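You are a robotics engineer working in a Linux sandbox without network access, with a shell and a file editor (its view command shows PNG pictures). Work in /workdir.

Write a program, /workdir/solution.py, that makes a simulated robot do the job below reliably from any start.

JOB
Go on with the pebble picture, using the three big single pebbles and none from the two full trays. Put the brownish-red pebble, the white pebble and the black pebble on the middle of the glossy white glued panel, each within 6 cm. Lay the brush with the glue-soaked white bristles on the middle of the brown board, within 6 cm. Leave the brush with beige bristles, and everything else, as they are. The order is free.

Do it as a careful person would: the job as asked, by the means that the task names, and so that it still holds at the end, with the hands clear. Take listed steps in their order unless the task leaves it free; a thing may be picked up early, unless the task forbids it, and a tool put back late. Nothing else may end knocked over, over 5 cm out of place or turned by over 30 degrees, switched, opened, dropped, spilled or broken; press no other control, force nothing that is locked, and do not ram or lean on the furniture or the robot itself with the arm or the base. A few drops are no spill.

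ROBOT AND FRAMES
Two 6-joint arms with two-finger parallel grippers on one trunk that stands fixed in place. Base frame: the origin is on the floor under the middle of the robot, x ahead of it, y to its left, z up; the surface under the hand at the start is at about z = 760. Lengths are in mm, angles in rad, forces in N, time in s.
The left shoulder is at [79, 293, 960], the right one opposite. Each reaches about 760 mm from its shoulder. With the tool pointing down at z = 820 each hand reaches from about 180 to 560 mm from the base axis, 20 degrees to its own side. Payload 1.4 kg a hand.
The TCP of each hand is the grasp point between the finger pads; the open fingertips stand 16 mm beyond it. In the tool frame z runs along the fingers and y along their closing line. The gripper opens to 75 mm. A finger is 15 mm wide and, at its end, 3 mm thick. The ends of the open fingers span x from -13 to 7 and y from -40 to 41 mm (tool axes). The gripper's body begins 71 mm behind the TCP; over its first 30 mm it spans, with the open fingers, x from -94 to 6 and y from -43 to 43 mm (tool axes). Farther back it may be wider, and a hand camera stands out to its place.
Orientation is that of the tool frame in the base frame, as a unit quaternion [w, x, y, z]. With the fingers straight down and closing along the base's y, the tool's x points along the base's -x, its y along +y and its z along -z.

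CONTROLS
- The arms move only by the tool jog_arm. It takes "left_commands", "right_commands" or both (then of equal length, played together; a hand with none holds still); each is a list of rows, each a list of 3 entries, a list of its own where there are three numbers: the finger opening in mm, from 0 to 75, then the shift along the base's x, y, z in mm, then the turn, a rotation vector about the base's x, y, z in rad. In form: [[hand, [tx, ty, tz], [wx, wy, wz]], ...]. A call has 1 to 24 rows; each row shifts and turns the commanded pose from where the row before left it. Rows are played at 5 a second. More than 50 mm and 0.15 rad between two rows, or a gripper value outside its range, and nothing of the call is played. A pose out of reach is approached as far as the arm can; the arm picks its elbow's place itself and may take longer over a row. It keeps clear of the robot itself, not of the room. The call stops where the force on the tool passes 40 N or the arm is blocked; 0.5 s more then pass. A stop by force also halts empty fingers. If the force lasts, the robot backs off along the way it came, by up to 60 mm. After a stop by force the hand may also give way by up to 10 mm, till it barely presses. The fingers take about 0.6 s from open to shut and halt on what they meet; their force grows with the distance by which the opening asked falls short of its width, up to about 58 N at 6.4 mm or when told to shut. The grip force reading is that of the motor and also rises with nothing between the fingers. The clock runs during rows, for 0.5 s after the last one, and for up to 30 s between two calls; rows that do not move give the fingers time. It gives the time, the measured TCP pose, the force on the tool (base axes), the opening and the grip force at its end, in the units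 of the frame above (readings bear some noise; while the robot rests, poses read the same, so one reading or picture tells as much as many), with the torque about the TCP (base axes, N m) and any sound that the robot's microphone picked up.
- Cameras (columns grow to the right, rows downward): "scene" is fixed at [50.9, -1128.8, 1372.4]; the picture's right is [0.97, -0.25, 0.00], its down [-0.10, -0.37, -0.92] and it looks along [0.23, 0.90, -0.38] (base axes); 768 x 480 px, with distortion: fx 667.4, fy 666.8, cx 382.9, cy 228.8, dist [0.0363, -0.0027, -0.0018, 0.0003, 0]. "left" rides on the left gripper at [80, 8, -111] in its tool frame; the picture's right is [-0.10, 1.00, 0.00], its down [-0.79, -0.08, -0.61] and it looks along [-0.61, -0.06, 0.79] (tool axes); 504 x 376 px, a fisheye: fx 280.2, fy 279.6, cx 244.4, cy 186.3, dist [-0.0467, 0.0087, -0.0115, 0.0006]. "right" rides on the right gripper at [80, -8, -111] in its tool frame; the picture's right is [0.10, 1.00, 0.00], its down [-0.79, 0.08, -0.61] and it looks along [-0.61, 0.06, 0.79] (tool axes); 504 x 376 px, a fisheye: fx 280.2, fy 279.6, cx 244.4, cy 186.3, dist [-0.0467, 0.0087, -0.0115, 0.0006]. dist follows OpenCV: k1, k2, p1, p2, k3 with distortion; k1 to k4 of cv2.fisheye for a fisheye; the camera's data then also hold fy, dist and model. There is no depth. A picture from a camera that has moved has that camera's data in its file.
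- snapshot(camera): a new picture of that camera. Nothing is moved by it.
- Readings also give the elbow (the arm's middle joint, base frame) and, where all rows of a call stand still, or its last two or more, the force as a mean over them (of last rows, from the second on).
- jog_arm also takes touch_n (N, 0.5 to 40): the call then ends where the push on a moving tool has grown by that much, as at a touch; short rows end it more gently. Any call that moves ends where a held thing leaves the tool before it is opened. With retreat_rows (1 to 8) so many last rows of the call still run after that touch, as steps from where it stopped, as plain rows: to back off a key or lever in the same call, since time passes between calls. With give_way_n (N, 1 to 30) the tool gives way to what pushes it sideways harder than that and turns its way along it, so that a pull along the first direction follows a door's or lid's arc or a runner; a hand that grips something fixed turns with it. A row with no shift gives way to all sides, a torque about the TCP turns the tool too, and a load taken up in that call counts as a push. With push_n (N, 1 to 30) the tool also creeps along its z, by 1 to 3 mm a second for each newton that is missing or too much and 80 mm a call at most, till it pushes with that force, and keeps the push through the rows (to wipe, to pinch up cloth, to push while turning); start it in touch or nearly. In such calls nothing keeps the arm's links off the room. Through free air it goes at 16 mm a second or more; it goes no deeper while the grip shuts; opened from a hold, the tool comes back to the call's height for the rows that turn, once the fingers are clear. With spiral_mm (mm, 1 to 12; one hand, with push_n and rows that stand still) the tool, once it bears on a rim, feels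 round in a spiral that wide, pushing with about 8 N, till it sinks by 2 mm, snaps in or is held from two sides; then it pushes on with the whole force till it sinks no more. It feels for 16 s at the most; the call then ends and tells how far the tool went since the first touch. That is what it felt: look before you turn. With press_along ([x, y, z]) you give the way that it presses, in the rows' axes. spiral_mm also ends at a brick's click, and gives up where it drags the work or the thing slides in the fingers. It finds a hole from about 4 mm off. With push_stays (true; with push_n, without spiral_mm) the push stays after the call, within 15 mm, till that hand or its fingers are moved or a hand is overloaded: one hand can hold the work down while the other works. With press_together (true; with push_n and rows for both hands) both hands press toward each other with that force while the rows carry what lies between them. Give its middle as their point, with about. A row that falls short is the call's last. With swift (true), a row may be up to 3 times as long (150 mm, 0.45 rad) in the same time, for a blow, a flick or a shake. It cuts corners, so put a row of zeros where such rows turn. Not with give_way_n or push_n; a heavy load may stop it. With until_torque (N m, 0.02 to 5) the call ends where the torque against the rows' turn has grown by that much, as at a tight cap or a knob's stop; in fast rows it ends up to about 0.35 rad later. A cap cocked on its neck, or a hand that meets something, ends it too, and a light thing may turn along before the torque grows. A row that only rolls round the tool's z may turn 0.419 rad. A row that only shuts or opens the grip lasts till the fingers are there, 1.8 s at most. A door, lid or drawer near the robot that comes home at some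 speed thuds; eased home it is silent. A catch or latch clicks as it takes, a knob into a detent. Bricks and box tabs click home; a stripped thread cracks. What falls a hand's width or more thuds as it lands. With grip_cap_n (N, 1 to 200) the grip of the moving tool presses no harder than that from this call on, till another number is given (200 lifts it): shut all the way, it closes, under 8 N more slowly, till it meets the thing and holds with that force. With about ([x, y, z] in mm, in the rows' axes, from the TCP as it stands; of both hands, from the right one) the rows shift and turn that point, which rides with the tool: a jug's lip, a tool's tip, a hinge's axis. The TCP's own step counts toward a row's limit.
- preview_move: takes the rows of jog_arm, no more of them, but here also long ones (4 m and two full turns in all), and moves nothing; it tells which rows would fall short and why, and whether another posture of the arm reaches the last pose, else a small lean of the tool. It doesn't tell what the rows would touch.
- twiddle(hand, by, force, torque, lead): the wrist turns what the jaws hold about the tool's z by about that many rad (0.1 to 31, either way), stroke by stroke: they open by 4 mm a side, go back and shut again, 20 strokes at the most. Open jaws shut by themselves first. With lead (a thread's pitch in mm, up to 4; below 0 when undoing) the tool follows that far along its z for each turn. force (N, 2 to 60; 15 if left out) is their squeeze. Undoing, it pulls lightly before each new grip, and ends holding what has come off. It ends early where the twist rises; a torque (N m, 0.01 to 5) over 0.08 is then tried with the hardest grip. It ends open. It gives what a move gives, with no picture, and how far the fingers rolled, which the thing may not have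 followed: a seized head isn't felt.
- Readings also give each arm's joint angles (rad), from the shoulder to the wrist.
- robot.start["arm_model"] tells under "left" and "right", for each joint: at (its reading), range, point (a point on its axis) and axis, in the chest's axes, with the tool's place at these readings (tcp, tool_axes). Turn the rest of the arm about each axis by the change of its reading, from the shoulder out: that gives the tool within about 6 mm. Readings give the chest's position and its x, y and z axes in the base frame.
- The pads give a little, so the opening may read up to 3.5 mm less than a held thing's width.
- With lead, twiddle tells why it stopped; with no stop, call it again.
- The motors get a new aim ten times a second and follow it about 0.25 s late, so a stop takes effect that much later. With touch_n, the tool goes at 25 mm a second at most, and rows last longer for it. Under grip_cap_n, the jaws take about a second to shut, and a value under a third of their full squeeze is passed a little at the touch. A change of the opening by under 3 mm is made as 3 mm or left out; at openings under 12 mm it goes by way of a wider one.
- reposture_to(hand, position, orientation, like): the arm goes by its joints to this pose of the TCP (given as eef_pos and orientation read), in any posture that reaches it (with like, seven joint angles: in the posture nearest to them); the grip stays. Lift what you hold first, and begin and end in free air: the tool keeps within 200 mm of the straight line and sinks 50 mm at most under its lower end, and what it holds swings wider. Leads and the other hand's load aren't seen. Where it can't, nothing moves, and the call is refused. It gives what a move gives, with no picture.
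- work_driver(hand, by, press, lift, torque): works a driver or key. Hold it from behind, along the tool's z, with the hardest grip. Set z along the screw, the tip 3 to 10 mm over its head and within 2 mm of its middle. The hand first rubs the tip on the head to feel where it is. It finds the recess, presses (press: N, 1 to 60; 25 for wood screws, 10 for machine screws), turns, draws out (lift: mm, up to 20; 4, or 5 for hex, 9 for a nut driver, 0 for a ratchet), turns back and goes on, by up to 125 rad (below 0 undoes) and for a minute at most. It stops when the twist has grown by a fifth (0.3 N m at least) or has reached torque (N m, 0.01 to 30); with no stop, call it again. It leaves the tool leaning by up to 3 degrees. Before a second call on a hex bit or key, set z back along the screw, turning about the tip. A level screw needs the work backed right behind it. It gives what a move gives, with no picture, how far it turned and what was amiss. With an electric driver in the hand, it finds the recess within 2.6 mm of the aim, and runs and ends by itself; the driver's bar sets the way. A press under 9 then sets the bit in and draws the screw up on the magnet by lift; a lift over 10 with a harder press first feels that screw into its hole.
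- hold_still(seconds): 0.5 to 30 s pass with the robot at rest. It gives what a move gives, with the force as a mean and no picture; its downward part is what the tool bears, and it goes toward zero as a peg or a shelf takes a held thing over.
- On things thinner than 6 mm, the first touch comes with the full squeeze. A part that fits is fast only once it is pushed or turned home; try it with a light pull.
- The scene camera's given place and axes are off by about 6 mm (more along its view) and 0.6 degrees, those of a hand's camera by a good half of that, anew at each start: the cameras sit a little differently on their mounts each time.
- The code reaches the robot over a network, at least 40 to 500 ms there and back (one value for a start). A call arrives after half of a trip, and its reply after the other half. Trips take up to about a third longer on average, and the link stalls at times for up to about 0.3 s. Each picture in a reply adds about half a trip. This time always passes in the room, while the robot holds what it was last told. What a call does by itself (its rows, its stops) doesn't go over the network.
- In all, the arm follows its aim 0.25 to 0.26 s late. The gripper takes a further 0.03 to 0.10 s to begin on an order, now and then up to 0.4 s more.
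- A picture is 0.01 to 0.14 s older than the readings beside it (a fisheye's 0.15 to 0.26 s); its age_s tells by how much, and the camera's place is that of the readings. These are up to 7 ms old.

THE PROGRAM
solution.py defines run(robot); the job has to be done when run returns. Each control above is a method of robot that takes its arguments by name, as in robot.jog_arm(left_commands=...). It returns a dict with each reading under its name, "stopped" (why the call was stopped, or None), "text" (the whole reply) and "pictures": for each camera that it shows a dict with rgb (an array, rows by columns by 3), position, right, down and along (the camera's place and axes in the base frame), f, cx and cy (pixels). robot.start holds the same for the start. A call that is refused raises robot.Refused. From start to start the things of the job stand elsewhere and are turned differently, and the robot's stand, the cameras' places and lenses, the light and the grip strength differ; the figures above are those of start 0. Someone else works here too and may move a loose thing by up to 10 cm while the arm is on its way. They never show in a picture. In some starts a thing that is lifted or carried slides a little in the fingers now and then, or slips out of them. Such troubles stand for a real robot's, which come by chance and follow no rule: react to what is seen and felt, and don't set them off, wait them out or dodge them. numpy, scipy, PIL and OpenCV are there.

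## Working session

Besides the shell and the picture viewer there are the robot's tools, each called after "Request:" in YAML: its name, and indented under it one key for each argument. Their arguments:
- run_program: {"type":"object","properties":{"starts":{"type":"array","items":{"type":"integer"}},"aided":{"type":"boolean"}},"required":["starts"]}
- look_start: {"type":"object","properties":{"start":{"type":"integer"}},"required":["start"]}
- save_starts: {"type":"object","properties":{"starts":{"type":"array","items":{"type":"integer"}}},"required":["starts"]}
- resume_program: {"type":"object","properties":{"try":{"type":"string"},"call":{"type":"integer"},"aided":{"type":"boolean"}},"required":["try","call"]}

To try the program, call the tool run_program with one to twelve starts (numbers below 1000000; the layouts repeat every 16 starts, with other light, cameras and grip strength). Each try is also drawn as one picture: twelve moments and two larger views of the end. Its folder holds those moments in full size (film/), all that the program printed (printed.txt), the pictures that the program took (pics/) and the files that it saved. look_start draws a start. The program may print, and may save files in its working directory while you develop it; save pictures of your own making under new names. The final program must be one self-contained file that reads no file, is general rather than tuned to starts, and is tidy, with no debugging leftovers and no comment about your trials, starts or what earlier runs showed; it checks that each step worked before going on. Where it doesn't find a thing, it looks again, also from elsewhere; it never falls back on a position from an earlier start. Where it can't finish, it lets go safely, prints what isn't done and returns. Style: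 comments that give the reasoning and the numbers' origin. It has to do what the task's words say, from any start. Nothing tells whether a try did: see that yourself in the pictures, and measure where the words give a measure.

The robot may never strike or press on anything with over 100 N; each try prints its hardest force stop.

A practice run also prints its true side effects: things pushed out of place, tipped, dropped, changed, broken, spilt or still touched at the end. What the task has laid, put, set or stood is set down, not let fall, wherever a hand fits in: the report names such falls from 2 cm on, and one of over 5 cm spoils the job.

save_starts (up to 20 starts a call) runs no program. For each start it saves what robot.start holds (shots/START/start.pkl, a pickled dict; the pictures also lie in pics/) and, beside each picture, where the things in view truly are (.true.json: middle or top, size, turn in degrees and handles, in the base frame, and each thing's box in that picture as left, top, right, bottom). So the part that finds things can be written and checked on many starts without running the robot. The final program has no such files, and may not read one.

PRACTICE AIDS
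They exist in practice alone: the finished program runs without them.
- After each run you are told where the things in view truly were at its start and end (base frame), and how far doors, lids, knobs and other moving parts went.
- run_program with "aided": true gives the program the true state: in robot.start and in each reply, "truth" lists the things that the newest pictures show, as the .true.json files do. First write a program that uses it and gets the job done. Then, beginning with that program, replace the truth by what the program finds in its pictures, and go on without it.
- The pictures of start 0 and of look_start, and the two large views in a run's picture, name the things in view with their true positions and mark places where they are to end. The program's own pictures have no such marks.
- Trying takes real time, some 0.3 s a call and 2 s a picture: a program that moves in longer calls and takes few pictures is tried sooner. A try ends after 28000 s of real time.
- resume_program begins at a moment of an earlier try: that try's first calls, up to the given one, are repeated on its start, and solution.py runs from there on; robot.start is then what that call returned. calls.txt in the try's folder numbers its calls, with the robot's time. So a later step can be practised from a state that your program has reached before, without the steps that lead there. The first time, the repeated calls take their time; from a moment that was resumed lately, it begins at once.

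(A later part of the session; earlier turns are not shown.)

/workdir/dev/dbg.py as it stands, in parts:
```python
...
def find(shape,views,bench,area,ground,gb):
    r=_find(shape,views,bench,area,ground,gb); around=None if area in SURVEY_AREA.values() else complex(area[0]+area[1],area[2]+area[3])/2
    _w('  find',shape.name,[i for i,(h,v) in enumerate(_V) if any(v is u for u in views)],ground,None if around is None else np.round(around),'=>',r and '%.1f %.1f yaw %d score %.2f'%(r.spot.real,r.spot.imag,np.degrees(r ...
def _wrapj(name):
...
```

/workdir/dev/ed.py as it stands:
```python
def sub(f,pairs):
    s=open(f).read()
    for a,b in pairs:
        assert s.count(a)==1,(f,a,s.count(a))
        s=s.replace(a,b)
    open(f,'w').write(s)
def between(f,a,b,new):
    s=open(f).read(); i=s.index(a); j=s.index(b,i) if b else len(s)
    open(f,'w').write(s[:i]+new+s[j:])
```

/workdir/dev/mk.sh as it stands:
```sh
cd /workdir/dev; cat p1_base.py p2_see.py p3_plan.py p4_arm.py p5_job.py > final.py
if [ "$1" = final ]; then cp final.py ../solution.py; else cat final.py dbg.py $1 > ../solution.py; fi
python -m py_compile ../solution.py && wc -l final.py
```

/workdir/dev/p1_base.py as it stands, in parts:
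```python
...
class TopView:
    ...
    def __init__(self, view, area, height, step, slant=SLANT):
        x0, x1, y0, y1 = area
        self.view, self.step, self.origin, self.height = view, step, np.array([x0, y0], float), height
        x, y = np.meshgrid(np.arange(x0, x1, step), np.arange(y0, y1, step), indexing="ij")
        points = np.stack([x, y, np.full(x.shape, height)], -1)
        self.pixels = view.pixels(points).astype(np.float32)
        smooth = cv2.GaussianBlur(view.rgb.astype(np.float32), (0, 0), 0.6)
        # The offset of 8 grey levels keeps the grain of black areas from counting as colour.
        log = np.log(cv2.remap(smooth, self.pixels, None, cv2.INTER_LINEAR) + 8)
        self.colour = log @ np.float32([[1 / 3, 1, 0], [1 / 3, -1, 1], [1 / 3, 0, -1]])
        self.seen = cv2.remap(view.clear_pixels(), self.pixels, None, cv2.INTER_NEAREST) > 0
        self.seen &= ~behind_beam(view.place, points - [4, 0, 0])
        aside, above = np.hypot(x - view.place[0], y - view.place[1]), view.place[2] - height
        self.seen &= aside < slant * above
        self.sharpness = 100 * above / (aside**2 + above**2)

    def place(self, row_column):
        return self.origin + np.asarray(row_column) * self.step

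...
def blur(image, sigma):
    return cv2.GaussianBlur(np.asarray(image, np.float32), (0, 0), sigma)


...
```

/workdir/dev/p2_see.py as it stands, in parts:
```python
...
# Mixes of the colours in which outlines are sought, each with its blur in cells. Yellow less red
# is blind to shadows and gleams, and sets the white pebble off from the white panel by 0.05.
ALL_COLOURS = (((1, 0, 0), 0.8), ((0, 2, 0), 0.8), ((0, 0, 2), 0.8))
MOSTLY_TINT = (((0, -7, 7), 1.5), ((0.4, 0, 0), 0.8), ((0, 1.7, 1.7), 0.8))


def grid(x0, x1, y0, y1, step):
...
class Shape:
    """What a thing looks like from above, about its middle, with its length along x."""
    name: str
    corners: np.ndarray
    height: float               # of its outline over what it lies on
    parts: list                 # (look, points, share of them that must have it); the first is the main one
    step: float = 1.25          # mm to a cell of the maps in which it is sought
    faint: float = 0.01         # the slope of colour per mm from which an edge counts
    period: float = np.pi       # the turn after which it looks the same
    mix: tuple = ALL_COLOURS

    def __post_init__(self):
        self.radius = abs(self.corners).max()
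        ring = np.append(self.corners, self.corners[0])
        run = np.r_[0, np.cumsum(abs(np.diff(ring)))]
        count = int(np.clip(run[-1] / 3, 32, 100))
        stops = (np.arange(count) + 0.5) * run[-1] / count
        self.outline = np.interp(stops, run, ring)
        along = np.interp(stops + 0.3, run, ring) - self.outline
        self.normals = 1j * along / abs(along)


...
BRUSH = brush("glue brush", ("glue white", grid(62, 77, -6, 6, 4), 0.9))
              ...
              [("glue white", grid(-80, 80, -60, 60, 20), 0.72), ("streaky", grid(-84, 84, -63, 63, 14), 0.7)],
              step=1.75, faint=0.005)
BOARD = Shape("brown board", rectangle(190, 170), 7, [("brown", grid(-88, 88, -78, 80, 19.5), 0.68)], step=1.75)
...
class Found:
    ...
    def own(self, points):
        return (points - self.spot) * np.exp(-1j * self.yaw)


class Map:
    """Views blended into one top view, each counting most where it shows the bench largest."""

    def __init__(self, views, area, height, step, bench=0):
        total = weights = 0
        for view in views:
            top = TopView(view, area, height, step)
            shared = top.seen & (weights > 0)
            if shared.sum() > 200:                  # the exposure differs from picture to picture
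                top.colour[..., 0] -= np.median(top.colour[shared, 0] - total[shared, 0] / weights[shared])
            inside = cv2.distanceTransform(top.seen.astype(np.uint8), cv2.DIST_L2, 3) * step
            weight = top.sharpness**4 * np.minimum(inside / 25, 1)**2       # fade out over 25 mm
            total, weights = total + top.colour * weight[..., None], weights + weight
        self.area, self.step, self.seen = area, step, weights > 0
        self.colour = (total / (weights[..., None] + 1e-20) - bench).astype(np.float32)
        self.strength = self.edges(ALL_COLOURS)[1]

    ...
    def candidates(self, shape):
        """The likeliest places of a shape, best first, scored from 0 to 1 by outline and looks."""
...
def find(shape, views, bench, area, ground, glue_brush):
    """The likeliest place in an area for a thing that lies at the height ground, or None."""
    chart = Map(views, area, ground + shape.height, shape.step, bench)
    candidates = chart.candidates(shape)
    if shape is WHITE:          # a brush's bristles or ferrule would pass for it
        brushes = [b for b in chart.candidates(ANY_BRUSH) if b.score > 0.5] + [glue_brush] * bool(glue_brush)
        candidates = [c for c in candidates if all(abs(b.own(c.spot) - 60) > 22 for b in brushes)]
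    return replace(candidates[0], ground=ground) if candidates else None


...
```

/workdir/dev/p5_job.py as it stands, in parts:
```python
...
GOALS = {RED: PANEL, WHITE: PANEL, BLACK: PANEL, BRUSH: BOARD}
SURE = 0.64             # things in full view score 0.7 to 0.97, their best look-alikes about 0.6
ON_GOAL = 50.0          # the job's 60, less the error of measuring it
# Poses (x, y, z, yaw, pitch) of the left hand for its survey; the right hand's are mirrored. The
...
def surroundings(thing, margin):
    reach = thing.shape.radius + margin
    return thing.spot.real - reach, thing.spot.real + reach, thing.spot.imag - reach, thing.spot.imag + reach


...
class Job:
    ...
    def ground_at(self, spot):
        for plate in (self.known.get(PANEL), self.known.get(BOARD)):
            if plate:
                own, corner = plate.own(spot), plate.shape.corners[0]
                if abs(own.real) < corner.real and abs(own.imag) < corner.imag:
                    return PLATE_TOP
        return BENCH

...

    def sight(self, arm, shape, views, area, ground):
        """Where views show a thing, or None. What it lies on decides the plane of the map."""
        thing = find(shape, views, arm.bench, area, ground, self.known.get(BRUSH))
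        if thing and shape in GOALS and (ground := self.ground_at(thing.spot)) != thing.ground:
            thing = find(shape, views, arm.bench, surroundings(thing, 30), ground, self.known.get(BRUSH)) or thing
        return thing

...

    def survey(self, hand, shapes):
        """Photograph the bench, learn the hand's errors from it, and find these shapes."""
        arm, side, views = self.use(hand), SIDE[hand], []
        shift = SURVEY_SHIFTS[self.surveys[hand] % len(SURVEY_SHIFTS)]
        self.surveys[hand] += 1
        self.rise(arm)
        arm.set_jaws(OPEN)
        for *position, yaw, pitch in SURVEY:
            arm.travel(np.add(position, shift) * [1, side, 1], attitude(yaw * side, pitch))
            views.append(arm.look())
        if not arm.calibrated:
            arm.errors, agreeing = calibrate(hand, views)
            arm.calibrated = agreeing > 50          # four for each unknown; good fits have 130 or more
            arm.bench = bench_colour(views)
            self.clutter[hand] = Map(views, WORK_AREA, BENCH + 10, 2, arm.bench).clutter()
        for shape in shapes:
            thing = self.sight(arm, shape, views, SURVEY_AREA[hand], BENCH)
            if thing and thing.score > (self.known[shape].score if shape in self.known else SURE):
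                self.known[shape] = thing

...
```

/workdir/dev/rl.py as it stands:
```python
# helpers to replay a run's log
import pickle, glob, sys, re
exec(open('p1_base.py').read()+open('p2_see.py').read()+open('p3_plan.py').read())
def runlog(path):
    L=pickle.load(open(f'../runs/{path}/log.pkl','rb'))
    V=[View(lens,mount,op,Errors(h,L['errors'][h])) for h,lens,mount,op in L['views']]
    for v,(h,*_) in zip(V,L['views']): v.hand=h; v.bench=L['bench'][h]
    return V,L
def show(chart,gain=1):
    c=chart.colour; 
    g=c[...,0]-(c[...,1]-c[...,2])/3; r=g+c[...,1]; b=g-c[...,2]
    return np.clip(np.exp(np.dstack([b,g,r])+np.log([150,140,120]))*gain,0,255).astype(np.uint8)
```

View /tmp/a.png

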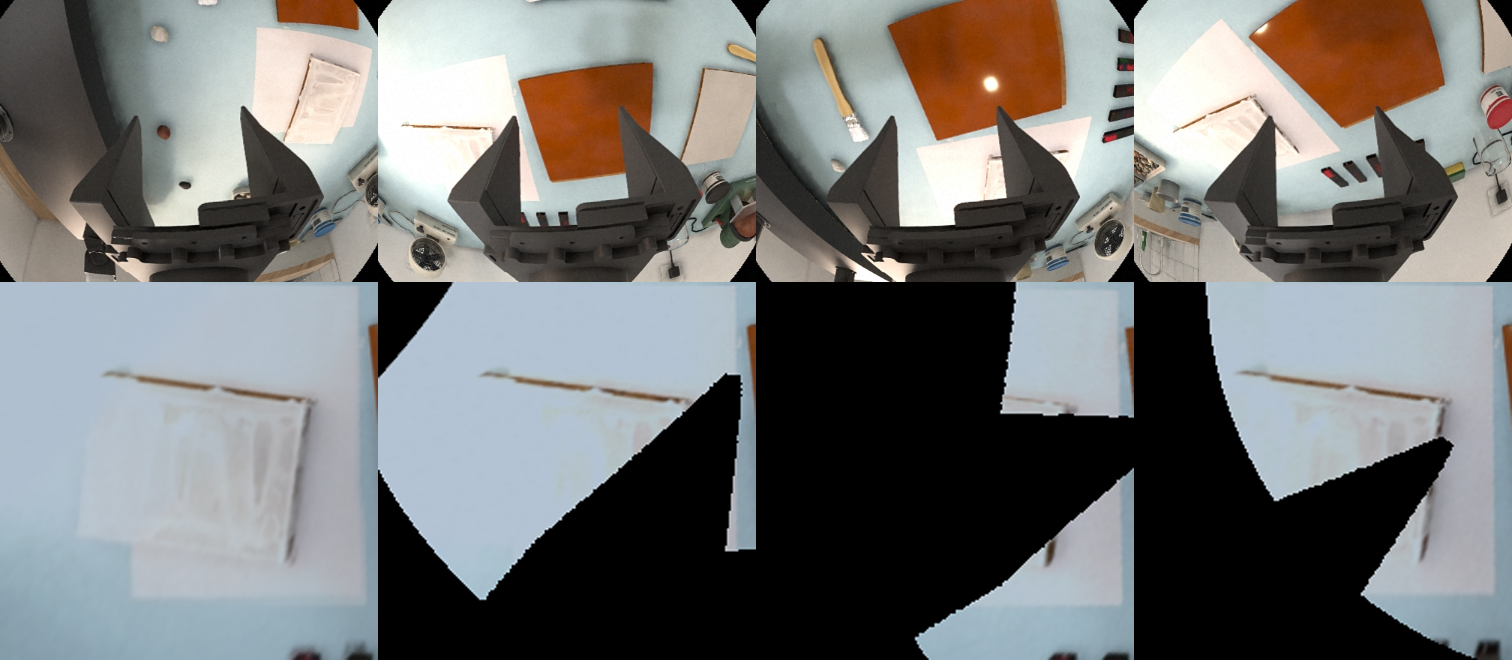

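```bash
cd /workdir/dev; export OMP_NUM_THREADS=1; python - <<'E'
from ed import *
sub('p1_base.py',[('''        log = np.log(cv2.remap(smooth, self.pixels, None, cv2.INTER_LINEAR) + 8)
''','''        rgb = cv2.remap(smooth, self.pixels, None, cv2.INTER_LINEAR)
        log = np.log(rgb + 8)
'''),
('''        self.sharpness = 100 * above / (aside**2 + above**2)
''','''        # How large it shows the bench; what is burnt out to white counts for a quarter.
        self.quality = 100 * above / (aside**2 + above**2) * (1 - 0.75 * blur(rgb.max(2) > 248, 3))
''')])
sub('p2_see.py',[('top.sharpness**4','top.quality**4'),
('each counting most where it shows the bench largest','each counting most where it shows the bench best'),
('''# is blind to shadows and gleams, and sets the white pebble off from the white panel by 0.05.
''','''# is blind to shadows and gleams, and sets the white pebble off from the white panel by 0.05.
# The panel in turn is yellower by 0.02 than the white paper under it.
'''),
('''((0, 1.7, 1.7), 0.8))
''','''((0, 1.7, 1.7), 0.8))
MOSTLY_YELLOW = (((0, 0, 10), 2), ((0.8, 0, 0), 0.8))
'''),
('''    mix: tuple = ALL_COLOURS
''','''    mix: tuple = ALL_COLOURS
    sure: float = 0.64          # in full view it scores 0.7 to 0.97, its best look-alikes about 0.6
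'''),
('step=1.75, faint=0.005)','step=1.75, faint=0.005, mix=MOSTLY_YELLOW, sure=0.68)'),
('''"""The likeliest place in an area for a thing that lies at the height ground, or None."""''','''"""The likely places in an area for a thing that lies at the height ground, best first."""'''),
('''    return replace(candidates[0], ground=ground) if candidates else None
''','''    return [replace(candidate, ground=ground) for candidate in candidates]
'''),
])
between('p5_job.py','    def sight(','    def survey(','''    def sight(self, arm, shape, views, area, ground, expected=None):
        """Where views show a thing, or None. A place near the expected one needs less proof."""
        def merit(found):
            return found.score + 0.13 * (expected is not None and abs(found.spot - expected) < 20)

        def best(area, ground):
            found = find(shape, views, arm.bench, area, ground, self.known.get(BRUSH))
            return max((f for f in found if merit(f) > shape.sure), key=merit, default=None)

        thing = best(area, ground)
        # What it lies on decides the plane of the map.
        if thing and shape in GOALS and self.ground_at(thing.spot) != ground:
            thing = best(surroundings(thing, 30), self.ground_at(thing.spot)) or thing
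        return thing

    def recognise(self, arm, shape, views):
        """Find a known thing again, as far off as someone may have moved it, and note its place.
        A plate is given the benefit of the doubt: it is never seen whole from one side, and the
        paper's edges fit the panel's outline nearly as well as its own."""
        before = self.known[shape]
        expected = None if shape in GOALS else before.spot
        if thing := self.sight(arm, shape, views, surroundings(before, 125), before.ground, expected):
            self.known[shape] = thing
        return thing

''')
sub('p5_job.py',[('''SURE = 0.64             # things in full view score 0.7 to 0.97, their best look-alikes about 0.6
''',''),
('if thing and thing.score > (self.known[shape].score if shape in self.known else SURE):','if thing and (shape not in self.known or thing.score > self.known[shape].score):')])
sub('dbg.py',[("'=>',r and '%.1f %.1f yaw %d score %.2f'%(r.spot.real,r.spot.imag,np.degrees(r.yaw),r.score)); return r",
"'=>',*(['%.1f %.1f yaw %d'%(r[0].spot.real,r[0].spot.imag,np.degrees(r[0].yaw)),*['(%d %d %.2f)'%(c.spot.real,c.spot.imag,c.score) for c in r[1:] if c.score>max(.5,r[0].score-.2) and abs(c.spot-r[0].spot)>30][:1],'score %.2f'%r[0].score] if r else [None])); return r")])
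E
bash mk.sh
```

```text
1236 final.py
```

Request:
run_program:
  starts: [119,121,123,124,125,126,127,132]

```text
start 119: the program ran to its end; ended at 366 s after 257 calls; force stops 0; side effects: none; picture: runs/012_start119/film.png
truly, at the start (base frame, mm): large veined round pebble middle [295.0, 3.0, 768.0], turned 138.0 degrees; glued panel top [562.0, -23.0, 768.0], turned -79.0 degrees; large chipped pebble middle [249.0, 117.0, 767.0], turned -59.0 degrees; large veined round pebble middle [273.0, -54.0, 766.0], turned 81.0 degrees; glue brush middle [323.0, 278.0, 764.0], turned -130.0 degrees; brown board top [547.0, 213.0, 768.0], turned -92.0 degrees; chipped pebble middle [406.0, -290.0, 768.0], turned 111.0 degrees; large angular pebble middle [429.0, -291.0, 771.0], turned -136.0 degrees; round pebble middle [400.0, -306.0, 769.0], turned -29.0 degrees; veined angular pebble middle [419.0, -314.0, 767.0], turned 40.0 degrees; angular pebble middle [447.0, -300.0, 768.0], turned 112.0 degrees; paper sheet middle [550.0, 0.0, 760.0], its own corners [[402.0, 105.0, 760.0], [401.0, -105.0, 761.0], [698.0, -105.0, 761.0], [699.0, 105.0, 760.0]], 100% lying open; speckled round pebble middle [400.0, -323.0, 767.0], turned -142.0 degrees; glued panel middle [561.0, -20.0, 764.0], turned -79.0 degrees; speckled chipped pebble middle [463.0, -293.0, 768.0], turned 171.0 degrees; angular pebble middle [437.0, -315.0, 769.0], turned -60.0 degrees
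truly, at the end (base frame, mm): large veined round pebble middle [561.0, 12.0, 777.0], turned 21.0 degrees; glued panel top [565.0, -21.0, 768.0], turned -79.0 degrees; large chipped pebble middle [584.0, -37.0, 776.0], turned -145.0 degrees; large veined round pebble middle [535.0, -34.0, 774.0], turned 29.0 degrees; glue brush middle [551.0, 219.0, 772.0], turned -116.0 degrees; brown board top [547.0, 213.0, 768.0], turned -92.0 degrees; round pebble middle [395.0, -374.0, 770.0], turned 125.0 degrees; speckled round pebble middle [397.0, -396.0, 768.0], turned -159.0 degrees; large long pebble middle [392.0, -431.0, 768.0], turned 97.0 degrees; large angular pebble middle [407.0, -417.0, 770.0], turned 99.0 degrees; speckled round pebble middle [400.0, -355.0, 767.0], turned 147.0 degrees; large long pebble middle [395.0, -458.0, 768.0], turned -49.0 degrees; long pebble middle [413.0, -383.0, 767.0], turned -131.0 degrees; small veined round pebble middle [399.0, -337.0, 767.0], turned -80.0 degrees; round pebble middle [406.0, -449.0, 767.0], turned -37.0 degrees; round pebble middle [418.0, -397.0, 768.0], turned -108.0 degrees
s:l s:r m:brown m:white m:black m:glue  t=366

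start 121: the program ran to its end; ended at 352 s after 253 calls; force stops 0; side effects: none; picture: runs/012_start121/film.png
truly, at the start (base frame, mm): large veined round pebble middle [370.0, -12.0, 768.0], turned 108.0 degrees; glued panel top [578.0, -97.0, 768.0], turned 99.0 degrees; large chipped pebble middle [291.0, 118.0, 767.0], turned -54.0 degrees; large veined round pebble middle [254.0, -46.0, 766.0], turned 157.0 degrees; glue brush middle [308.0, 199.0, 764.0], turned -155.0 degrees; brown board top [597.0, 131.0, 768.0], turned 11.0 degrees; large long pebble middle [392.0, -431.0, 768.0], turned 97.0 degrees; large long pebble middle [395.0, -458.0, 768.0], turned -49.0 degrees; speckled round pebble middle [397.0, -396.0, 768.0], turned -159.0 degrees; large angular pebble middle [407.0, -417.0, 770.0], turned 99.0 degrees; round pebble middle [406.0, -449.0, 767.0], turned -37.0 degrees; round pebble middle [395.0, -374.0, 770.0], turned 125.0 degrees; small round pebble middle [410.0, -469.0, 766.0], turned 17.0 degrees; large veined round pebble middle [423.0, -436.0, 769.0], turned 54.0 degrees; round pebble middle [418.0, -397.0, 768.0], turned -108.0 degrees; angular pebble middle [423.0, -457.0, 768.0], turned 97.0 degrees
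truly, at the end (base frame, mm): large veined round pebble middle [578.0, -71.0, 777.0], turned 20.0 degrees; glued panel top [578.0, -97.0, 768.0], turned 99.0 degrees; large chipped pebble middle [596.0, -118.0, 776.0], turned -145.0 degrees; large veined round pebble middle [546.0, -108.0, 774.0], turned -160.0 degrees; glue brush middle [594.0, 123.0, 772.0], turned 56.0 degrees; brown board top [597.0, 131.0, 768.0], turned 11.0 degrees; round pebble middle [395.0, -374.0, 770.0], turned 125.0 degrees; speckled round pebble middle [397.0, -396.0, 768.0], turned -159.0 degrees; large long pebble middle [392.0, -431.0, 768.0], turned 97.0 degrees; large angular pebble middle [407.0, -417.0, 770.0], turned 99.0 degrees; speckled round pebble middle [400.0, -355.0, 767.0], turned 147.0 degrees; large long pebble middle [395.0, -458.0, 768.0], turned -49.0 degrees; long pebble middle [413.0, -383.0, 767.0], turned -131.0 degrees; round pebble middle [406.0, -449.0, 767.0], turned -37.0 degrees; round pebble middle [418.0, -397.0, 768.0], turned -108.0 degrees; round pebble middle [415.0, -365.0, 768.0], turned -149.0 degrees
s:l s:r m:brown m:white m:black m:glue  t=351

start 123: the program ran to its end; ended at 412 s after 283 calls; force stops 0; side effects: none; picture: runs/012_start123/film.png
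truly, at the start (base frame, mm): large veined round pebble middle [314.0, -81.0, 768.0], turned -39.0 degrees; glued panel top [533.0, -57.0, 768.0], turned -96.0 degrees; large chipped pebble middle [257.0, 140.0, 767.0], turned -117.0 degrees; large veined round pebble middle [201.0, -250.0, 766.0], turned -164.0 degrees; glue brush middle [266.0, 241.0, 764.0], turned -33.0 degrees; brown board top [593.0, 180.0, 768.0], turned 177.0 degrees; painted board middle [593.0, 185.0, 764.0], turned 177.0 degrees; bare panel middle [515.0, 400.0, 764.0], turned -88.0 degrees; paint brush middle [385.0, 449.0, 764.0], turned 88.0 degrees; veined round pebble middle [391.0, -340.0, 767.0], turned 66.0 degrees; chipped pebble middle [406.0, -340.0, 768.0], turned 111.0 degrees; glued panel middle [533.0, -54.0, 764.0], turned -96.0 degrees; large angular pebble middle [429.0, -341.0, 771.0], turned -136.0 degrees; round pebble middle [400.0, -356.0, 769.0], turned -29.0 degrees; small veined round pebble middle [389.0, -364.0, 766.0], turned -67.0 degrees; lid middle [680.0, 360.0, 806.0], turned -90.0 degrees
truly, at the end (base frame, mm): large veined round pebble middle [547.0, -21.0, 777.0], turned 24.0 degrees; glued panel top [543.0, -52.0, 768.0], turned -95.0 degrees; large chipped pebble middle [571.0, -68.0, 776.0], turned -152.0 degrees; large veined round pebble middle [519.0, -67.0, 774.0], turned -154.0 degrees; glue brush middle [597.0, 177.0, 772.0], turned -118.0 degrees; brown board top [593.0, 180.0, 768.0], turned 177.0 degrees; round pebble middle [395.0, -424.0, 770.0], turned 125.0 degrees; speckled round pebble middle [400.0, -405.0, 767.0], turned 147.0 degrees; small veined round pebble middle [399.0, -387.0, 767.0], turned -80.0 degrees; paint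 brush middle [385.0, 449.0, 764.0], turned 88.0 degrees; speckled round pebble middle [399.0, -373.0, 767.0], turned -142.0 degrees; round pebble middle [400.0, -356.0, 769.0], turned -29.0 degrees; speckled round pebble middle [397.0, -446.0, 768.0], turned -159.0 degrees; speckled round pebble middle [415.0, -394.0, 770.0], turned -163.0 degrees; round pebble middle [415.0, -415.0, 768.0], turned -149.0 degrees; speckled long pebble middle [412.0, -379.0, 766.0], turned 34.0 degrees
s:l s:r m:brown m:white m:black takefail:glue brus m:glue  m:glue  m:glue  t=411

start 124: the program ran to its end; ended at 423 s after 258 calls; force stops 0; side effects: none; picture: runs/012_start124/film.png
truly, at the start (base frame, mm): large veined round pebble middle [295.0, -35.0, 768.0], turned 73.0 degrees; glued panel top [588.0, -95.0, 768.0], turned 85.0 degrees; large chipped pebble middle [355.0, 6.0, 767.0], turned -36.0 degrees; large veined round pebble middle [244.0, -197.0, 766.0], turned -168.0 degrees; glue brush middle [209.0, 230.0, 764.0], turned -83.0 degrees; brown board top [475.0, 168.0, 768.0], turned 7.0 degrees; paper sheet middle [550.0, -50.0, 760.0], its own corners [[401.0, 55.0, 760.0], [402.0, -155.0, 761.0], [699.0, -155.0, 761.0], [698.0, 55.0, 760.0]], 100% lying open; painted board middle [476.0, 163.0, 764.0], turned 7.0 degrees; small long pebble middle [400.0, -328.0, 766.0], turned -166.0 degrees; small veined angular pebble middle [415.0, -330.0, 767.0], turned 22.0 degrees; veined round pebble middle [391.0, -340.0, 767.0], turned 66.0 degrees; chipped pebble middle [406.0, -340.0, 768.0], turned 111.0 degrees; glued panel middle [588.0, -98.0, 764.0], turned 85.0 degrees; large angular pebble middle [429.0, -341.0, 771.0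], turned -136.0 degrees; long pebble middle [452.0, -330.0, 767.0], turned 14.0 degrees; round pebble middle [400.0, -356.0, 769.0], turned -29.0 degrees
truly, at the end (base frame, mm): large veined round pebble middle [594.0, -68.0, 777.0], turned 15.0 degrees; glued panel top [588.0, -95.0, 768.0], turned 85.0 degrees; large chipped pebble middle [615.0, -116.0, 776.0], turned 44.0 degrees; large veined round pebble middle [563.0, -111.0, 774.0], turned -157.0 degrees; glue brush middle [471.0, 153.0, 772.0], turned 57.0 degrees; brown board top [475.0, 168.0, 768.0], turned 7.0 degrees; round pebble middle [395.0, -424.0, 770.0], turned 125.0 degrees; speckled round pebble middle [400.0, -405.0, 767.0], turned 147.0 degrees; small veined round pebble middle [399.0, -387.0, 767.0], turned -80.0 degrees; speckled round pebble middle [400.0, -373.0, 767.0], turned -142.0 degrees; speckled round pebble middle [397.0, -446.0, 768.0], turned -159.0 degrees; paint brush middle [385.0, 449.0, 764.0], turned 88.0 degrees; round pebble middle [400.0, -356.0, 769.0], turned -29.0 degrees; speckled round pebble middle [415.0, -394.0, 770.0], turned -163.0 degrees; veined round pebble middle [391.0, -340.0, 767.0], turned 66.0 degrees; round pebble middle [415.0, -415.0, 768.0], turned -149.0 degrees
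s:l s:r m:brown m:white m:black m:glue  t=422

start 125: the program ran to its end; ended at 446 s after 253 calls; force stops 0; side effects: none; picture: runs/012_start125/film.png
truly, at the start (base frame, mm): large veined round pebble middle [260.0, 30.0, 768.0], turned -78.0 degrees; glued panel top [539.0, -84.0, 768.0], turned -93.0 degrees; large chipped pebble middle [348.0, -9.0, 767.0], turned -135.0 degrees; large veined round pebble middle [218.0, -88.0, 766.0], turned 63.0 degrees; glue brush middle [274.0, 295.0, 764.0], turned 134.0 degrees; brown board top [610.0, 212.0, 768.0], turned -104.0 degrees; chipped pebble middle [406.0, -290.0, 768.0], turned 111.0 degrees; round pebble middle [400.0, -306.0, 769.0], turned -29.0 degrees; large angular pebble middle [429.0, -291.0, 771.0], turned -136.0 degrees; speckled round pebble middle [400.0, -323.0, 767.0], turned -142.0 degrees; veined angular pebble middle [419.0, -314.0, 767.0], turned 40.0 degrees; glued panel middle [539.0, -81.0, 764.0], turned -93.0 degrees; paper sheet middle [550.0, 0.0, 760.0], its own corners [[402.0, 105.0, 760.0], [402.0, -105.0, 761.0], [699.0, -105.0, 761.0], [698.0, 105.0, 760.0]], 100% lying open; angular pebble middle [437.0, -315.0, 769.0], turned -60.0 degrees; speckled chipped pebble middle [463.0, -293.0, 768.0], turned 171.0 degrees; round pebble middle [429.0, -330.0, 767.0], turned 158.0 degrees
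truly, at the end (base frame, mm): large veined round pebble middle [544.0, -52.0, 777.0], turned -164.0 degrees; glued panel top [539.0, -84.0, 768.0], turned -93.0 degrees; large chipped pebble middle [564.0, -103.0, 776.0], turned -149.0 degrees; large veined round pebble middle [516.0, -93.0, 774.0], turned 43.0 degrees; glue brush middle [604.0, 204.0, 772.0], turned 65.0 degrees; brown board top [607.0, 214.0, 768.0], turned -105.0 degrees; round pebble middle [395.0, -374.0, 770.0], turned 125.0 degrees; speckled round pebble middle [397.0, -396.0, 768.0], turned -159.0 degrees; large long pebble middle [392.0, -431.0, 768.0], turned 97.0 degrees; large angular pebble middle [408.0, -417.0, 770.0], turned 99.0 degrees; speckled round pebble middle [400.0, -355.0, 767.0], turned 147.0 degrees; large long pebble middle [395.0, -458.0, 768.0], turned -49.0 degrees; long pebble middle [413.0, -382.0, 767.0], turned -131.0 degrees; small veined round pebble middle [399.0, -337.0, 767.0], turned -80.0 degrees; round pebble middle [418.0, -397.0, 768.0], turned -108.0 degrees; round pebble middle [406.0, -449.0, 767.0], turned -37.0 degrees
s:l s:r m:brown m:white m:black m:glue  t=446

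start 126: the program ran to its end; ended at 1324 s after 721 calls; force stops 0; side effects: glue brush was let fall 2 cm into its place; picture: runs/012_start126/film.png
truly, at the start (base frame, mm): large veined round pebble middle [269.0, -47.0, 768.0], turned 44.0 degrees; glued panel top [487.0, -98.0, 768.0], turned -64.0 degrees; large chipped pebble middle [327.0, 91.0, 767.0], turned -117.0 degrees; large veined round pebble middle [273.0, -224.0, 766.0], turned -144.0 degrees; glue brush middle [226.0, 269.0, 764.0], turned -122.0 degrees; brown board top [505.0, 154.0, 768.0], turned -174.0 degrees; glued panel middle [486.0, -95.0, 764.0], turned -64.0 degrees; small long pebble middle [400.0, -328.0, 766.0], turned -166.0 degrees; small veined angular pebble middle [415.0, -330.0, 767.0], turned 22.0 degrees; veined round pebble middle [391.0, -340.0, 767.0], turned 66.0 degrees; chipped pebble middle [406.0, -340.0, 768.0], turned 111.0 degrees; large angular pebble middle [429.0, -341.0, 771.0], turned -136.0 degrees; long pebble middle [452.0, -330.0, 767.0], turned 14.0 degrees; round pebble middle [400.0, -356.0, 769.0], turned -29.0 degrees; long pebble middle [468.0, -329.0, 766.0], turned -156.0 degrees; small veined round pebble middle [389.0, -364.0, 766.0], turned -67.0 degrees
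truly, at the end (base frame, mm): large veined round pebble middle [483.0, -71.0, 777.0], turned 25.0 degrees; glued panel top [487.0, -98.0, 768.0], turned -64.0 degrees; large chipped pebble middle [506.0, -114.0, 776.0], turned 156.0 degrees; large veined round pebble middle [459.0, -115.0, 774.0], turned -158.0 degrees; glue brush middle [250.0, 247.0, 770.0], turned -115.0 degrees; brown board top [505.0, 154.0, 768.0], turned -174.0 degrees; small chipped pebble middle [390.0, -395.0, 766.0], turned -116.0 degrees; round pebble middle [395.0, -424.0, 770.0], turned 125.0 degrees; small veined round pebble middle [389.0, -364.0, 766.0], turned -67.0 degrees; speckled round pebble middle [400.0, -405.0, 767.0], turned 147.0 degrees; small veined round pebble middle [399.0, -387.0, 767.0], turned -80.0 degrees; speckled round pebble middle [399.0, -373.0, 767.0], turned -142.0 degrees; speckled round pebble middle [397.0, -446.0, 768.0], turned -159.0 degrees; round pebble middle [400.0, -356.0, 769.0], turned -29.0 degrees; small veined angular pebble middle [389.0, -461.0, 767.0], turned 70.0 degrees; speckled round pebble middle [415.0, -394.0, 770.0], turned -163.0 degrees
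Not done: the glue brush was not seen on the middle of the brown board.
s:l s:r m:brown m:white m:black STOP:stopped in row 5 (left hand): the held thing left the tool; the comman carryfail:glue  unseen:glue brus m:glue  s:l s:r m:glue  s:l s:r m:glue  s:l s:r m:glue  s:l s:r m:glue  s:l s:r m:glue  s:l s:r m:glue  s:l s:r m:glue  s:l s:r m:glue  s:l s:r m:glue  s:l s:r m:glue  s:l s:r m:glue  s:l s:r m:glue  s:l s:r m:glue  s:l s:r m:glue  t=1323

start 127: the program ran to its end; ended at 357 s after 271 calls; force stops 0; side effects: none; picture: runs/012_start127/film.png
truly, at the start (base frame, mm): large veined round pebble middle [395.0, -220.0, 768.0], turned 115.0 degrees; glued panel top [548.0, -125.0, 768.0], turned -13.0 degrees; large chipped pebble middle [375.0, 25.0, 767.0], turned 126.0 degrees; large veined round pebble middle [414.0, -284.0, 766.0], turned 53.0 degrees; glue brush middle [334.0, 189.0, 764.0], turned 40.0 degrees; brown board top [543.0, 112.0, 768.0], turned 73.0 degrees; painted board middle [548.0, 110.0, 764.0], turned 73.0 degrees; round pebble middle [445.0, -474.0, 770.0], turned 125.0 degrees; small veined angular pebble middle [439.0, -511.0, 767.0], turned 70.0 degrees; small chipped pebble middle [440.0, -445.0, 766.0], turned -116.0 degrees; speckled round pebble middle [447.0, -496.0, 768.0], turned -159.0 degrees; large long pebble middle [442.0, -531.0, 768.0], turned 97.0 degrees; small veined round pebble middle [439.0, -414.0, 766.0], turned -67.0 degrees; speckled round pebble middle [450.0, -455.0, 767.0], turned 147.0 degrees; small veined round pebble middle [449.0, -437.0, 767.0], turned -80.0 degrees; speckled round pebble middle [449.0, -423.0, 767.0], turned -142.0 degrees
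truly, at the end (base frame, mm): large veined round pebble middle [562.0, -98.0, 777.0], turned -162.0 degrees; glued panel top [554.0, -123.0, 768.0], turned -12.0 degrees; large chipped pebble middle [580.0, -136.0, 776.0], turned 72.0 degrees; large veined round pebble middle [529.0, -131.0, 774.0], turned 14.0 degrees; glue brush middle [541.0, 114.0, 772.0], turned -111.0 degrees; brown board top [543.0, 112.0, 768.0], turned 73.0 degrees; paint brush middle [435.0, 399.0, 764.0], turned 88.0 degrees; small veined round pebble middle [439.0, -414.0, 766.0], turned -67.0 degrees; veined round pebble middle [441.0, -390.0, 767.0], turned 66.0 degrees; round pebble middle [450.0, -406.0, 769.0], turned -29.0 degrees; small chipped pebble middle [440.0, -445.0, 766.0], turned -116.0 degrees; speckled round pebble middle [449.0, -423.0, 767.0], turned -142.0 degrees; small long pebble middle [450.0, -378.0, 766.0], turned -166.0 degrees; small veined round pebble middle [449.0, -437.0, 767.0], turned -80.0 degrees; chipped pebble middle [456.0, -390.0, 768.0], turned 111.0 degrees; speckled round pebble middle [450.0, -455.0, 767.0], turned 147.0 degrees
s:l s:r m:brown m:white m:black m:glue  t=356

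start 132: the program ran to its end; ended at 393 s after 253 calls; force stops 0; side effects: none; picture: runs/012_start132/film.png
truly, at the start (base frame, mm): large veined round pebble middle [281.0, -29.0, 768.0], turned 102.0 degrees; glued panel top [602.0, -125.0, 768.0], turned -95.0 degrees; large chipped pebble middle [372.0, -37.0, 767.0], turned 102.0 degrees; large veined round pebble middle [252.0, -158.0, 766.0], turned -155.0 degrees; glue brush middle [409.0, 162.0, 764.0], turned 57.0 degrees; brown board top [627.0, 127.0, 768.0], turned 114.0 degrees; small long pebble middle [450.0, -378.0, 766.0], turned -166.0 degrees; veined round pebble middle [441.0, -390.0, 767.0], turned 66.0 degrees; small veined angular pebble middle [465.0, -380.0, 767.0], turned 22.0 degrees; chipped pebble middle [456.0, -390.0, 768.0], turned 111.0 degrees; glued panel middle [602.0, -122.0, 764.0], turned -95.0 degrees; paper sheet middle [600.0, -100.0, 760.0], its own corners [[452.0, 5.0, 760.0], [451.0, -205.0, 761.0], [748.0, -205.0, 761.0], [749.0, 5.0, 760.0]], 100% lying open; round pebble middle [450.0, -406.0, 769.0], turned -29.0 degrees; large angular pebble middle [479.0, -391.0, 771.0], turned -136.0 degrees; small veined round pebble middle [439.0, -414.0, 766.0], turned -67.0 degrees; long pebble middle [502.0, -380.0, 767.0], turned 14.0 degrees
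truly, at the end (base frame, mm): large veined round pebble middle [618.0, -92.0, 777.0], turned 18.0 degrees; glued panel top [609.0, -123.0, 768.0], turned -94.0 degrees; large chipped pebble middle [636.0, -141.0, 776.0], turned 16.0 degrees; large veined round pebble middle [585.0, -130.0, 774.0], turned -164.0 degrees; glue brush middle [622.0, 127.0, 772.0], turned -17.0 degrees; brown board top [627.0, 127.0, 768.0], turned 114.0 degrees; paint brush middle [435.0, 399.0, 764.0], turned 88.0 degrees; small veined round pebble middle [439.0, -414.0, 766.0], turned -67.0 degrees; veined round pebble middle [441.0, -390.0, 767.0], turned 66.0 degrees; round pebble middle [450.0, -406.0, 769.0], turned -29.0 degrees; small chipped pebble middle [440.0, -445.0, 766.0], turned -116.0 degrees; speckled round pebble middle [449.0, -423.0, 767.0], turned -142.0 degrees; small long pebble middle [450.0, -378.0, 766.0], turned -166.0 degrees; small veined round pebble middle [449.0, -437.0, 767.0], turned -80.0 degrees; chipped pebble middle [456.0, -390.0, 768.0], turned 111.0 degrees; speckled round pebble middle [450.0, -455.0, 767.0], turned 147.0 degrees
s:l s:r m:brown m:white m:black m:glue  t=393
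```

```bash
cd /workdir/dev; export OMP_NUM_THREADS=1; sed -n '/MOVE glue/,$p' ../runs/012_start126/log.txt | cut -c1-210 | head -50 | grep -v "look\b"; grep "find glue b" ../runs/012_start126/log.txt | sed -n 8,12p | cut -c1-150; cat > d14.py <<'E'
exec(open('rl.py').read())
import sys
V,L=runlog(sys.argv[1]); a=complex(sys.argv[2]); r=110; idx=list(map(int,sys.argv[3:]))
ims=[cv2.resize(V[i].rgb[...,::-1],(378,282)) for i in idx]
t=[cv2.resize(show(Map([V[i]],(a.real-r,a.real+r,a.imag-r,a.imag+r),767,1,V[i].bench)),(378,378),interpolation=cv2.INTER_CUBIC) for i in idx]
cv2.imwrite('/tmp/a.png',np.vstack([np.hstack(ims),np.hstack(t)]))
E
python d14.py 012_start126 250+247j 27 29 30 31 2>/dev/null
```

```text
 267.7 #190 MOVE glue brush
 269.6 #191     r move err [-4.2 -2.2 -6.1] n 1 -> True [442.9 -121.4 873.9] (20 8 0) op 74.9 gf 0 lead [4.0 2.2 6.3]
 273.2 #192     r move err [0.2 0.9 -1.2] n 1 -> True [300.2 -399.1 978.8] (0 0 0) op 74.9 gf 0 lead [-0.3 -0.9 1.2]
 273.2 #192 INSPECT  brown board 
 276.9 #193     l move err [0.7 0.5 3.0] n 1 -> True [431.4 94.8 924.9] (40 9 0) op 74.9 gf 0 lead [-0.7 -0.5 -3.0]
 276.9 #194   find brown board [27] 760.0 (503+155j) => 501.7 152.9 yaw 95 score 0.93
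 276.9 #194 INSPECT  glue brush 
 281.1 #195     l move err [3.3 -0.3 2.5] n 1 -> True [210.5 248.9 906.6] (50 1 0) op 74.9 gf 0 lead [-3.3 0.3 -2.5]
 281.1 #196   find glue brush [28] 760.0 (225+270j) => 224.3 268.9 yaw 238 score 0.93
 284.5 #198     l set_jaws 38.0 n 2 -> None [208.7 249.3 906.6] (50 0 0) op 37.9 gf 0 lead [-1.5 -0.1 -2.5]
 284.5 #199     l can_come_down err [-13.9 -16.8 129.0] n 1 -> True [208.7 249.3 906.6] (50 0 0) op 37.9 gf 0 lead [-1.5 -0.1 -2.5]
 284.5 #199 TAKE  glue brush  
 286.9 #200     l move err [0.8 1.2 1.2] n 1 -> True [223.4 267.2 810.7] (58 -8 0) op 37.9 gf 0 lead [-0.8 -1.1 -1.2]
 286.9 #201   find glue brush [29] 760.0 (224+269j) => 224.1 268.3 yaw 238 score 0.93
 297.6 #213     l sink dz 1.4 n 12 -> True [222.3 265.5 778.9] (58 -8 1) op 38.2 gf 1 lead [0.1 -1.9 -12.4]
 298.7 #214     l relax  n 1 -> None [217.9 266.5 790.1] (59 -9 1) op 37.9 gf 0 lead [4.5 -1.0 0.8]
 306.3 #223     l hover err [-0.8 -0.9 1.9] n 10 -> None [221.6 264.5 779.5] (59 -8 0) op 37.9 gf 0 lead [-1.0 -1.0 -1.0]
 309.0 #225     l set_jaws 0 n 2 -> None [219.8 264.8 779.1] (59 -8 0) op 13.9 gf 28 lead [0.8 -1.3 -0.6]
 310.8 #226     l move err [-1.8 0.6 -3.1] n 1 -> True [220.5 266.0 810.4] (58 -8 1) op 13.7 gf 27 lead [1.8 -0.6 3.1]
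 310.8 #226 DELIVER  glue brush  
 310.8 #226 CARRY  glue brush  
 313.0 #227      stop left stopped in row 5 (left hand): the held thing left the tool; the commanded pose is now the measured one
 313.0 #227     l move err [-235.0 95.8 -4.4] n 1 -> False [267.2 250.3 813.1] (60 -8 0) op 0.0 gf 43 lead [0.0 0.0 0.0]
 315.6 #230 CARRY FAILED
 316.6 #231     l relax  n 1 -> None [268.3 250.1 813.0] (60 -8 -1) op 0.0 gf 44 lead [-1.1 0.1 -1.4]
 318.5 #233     l set_jaws 34 n 2 -> None [268.3 250.5 812.9] (60 -8 -1) op 34.1 gf 0 lead [-1.1 -0.3 -1.3]
 320.4 #234     l move err [-2.4 -0.1 -3.5] n 1 -> True [265.9 250.4 845.4] (61 -8 0) op 34.1 gf 0 lead [2.4 0.1 3.4]
 320.4 #234 INSPECT  glue brush
 322.5 #236     l set_jaws 75.0 n 2 -> None [266.0 250.1 845.5] (60 -8 0) op 74.6 gf 0 lead [2.3 0.4 3.3]
 323.9 #237     l move err [-2.8 -1.3 -4.1] n 1 -> True [250.0 223.9 899.9] (60 0 0) op 74.6 gf 0 lead [2.8 1.2 4.1]
 323.9 #238   find glue brush [30] 760.0 (267+249j) => None
 328.0 #239     l move err [-1.5 0.8 -0.1] n 1 -> True [237.6 250.0 904.0] (1 0 0) op 74.6 gf 0 lead [1.4 -0.7 0.1]
 328.0 #240   find glue brush [31] 760.0 (267+249j) => 249.4 246.9 yaw 244 score 0.19
 328.0 #240   find glue brush [30, 31] 760.0 (267+249j) => None
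 332.1 #241     l move err [1.3 -0.9 -0.1] n 1 -> True [254.1 272.4 903.9] (-60 1 0) op 74.6 gf 0 lead [-1.3 0.9 0.1]
 332.1 #242   find glue brush [32] 760.0 (267+249j) => 251.5 247.3 yaw 248 score 0.16
 332.1 #242   find glue brush [30, 31, 32] 760.0 (267+249j) => None
 332.1 #242 INSPECT FAILED
 332.1 #242 MOVE glue brush
 332.1 #242 SURVEY left 
 335.2 #243     l move err [-0.4 -1.8 -3.5] n 1 -> True [274.6 373.2 956.5] (-90 0 0) op 74.6 gf 0 lead [0.4 1.7 3.5]
 337.6 #245     l move err [-4.1 2.0 -1.5] n 1 -> True [270.9 217.0 958.5] (-90 0 0) op 74.6 gf 0 lead [4.1 -2.0 1.5]
 332.1 #242   find glue brush [32] 760.0 (267+249j) => 251.5 247.3 yaw 248 score 0.16
 332.1 #242   find glue brush [30, 31, 32] 760.0 (267+249j) => None
 357.3 #256   find glue brush [33, 34, 35, 36, 37, 38, 39] 760.0 None => None
 390.4 #272   find glue brush [40, 41, 42, 43, 44, 45, 46] 760.0 None => None
 423.4 #288   find glue brush [47, 48, 49, 50, 51, 52, 53] 760.0 None => None
```

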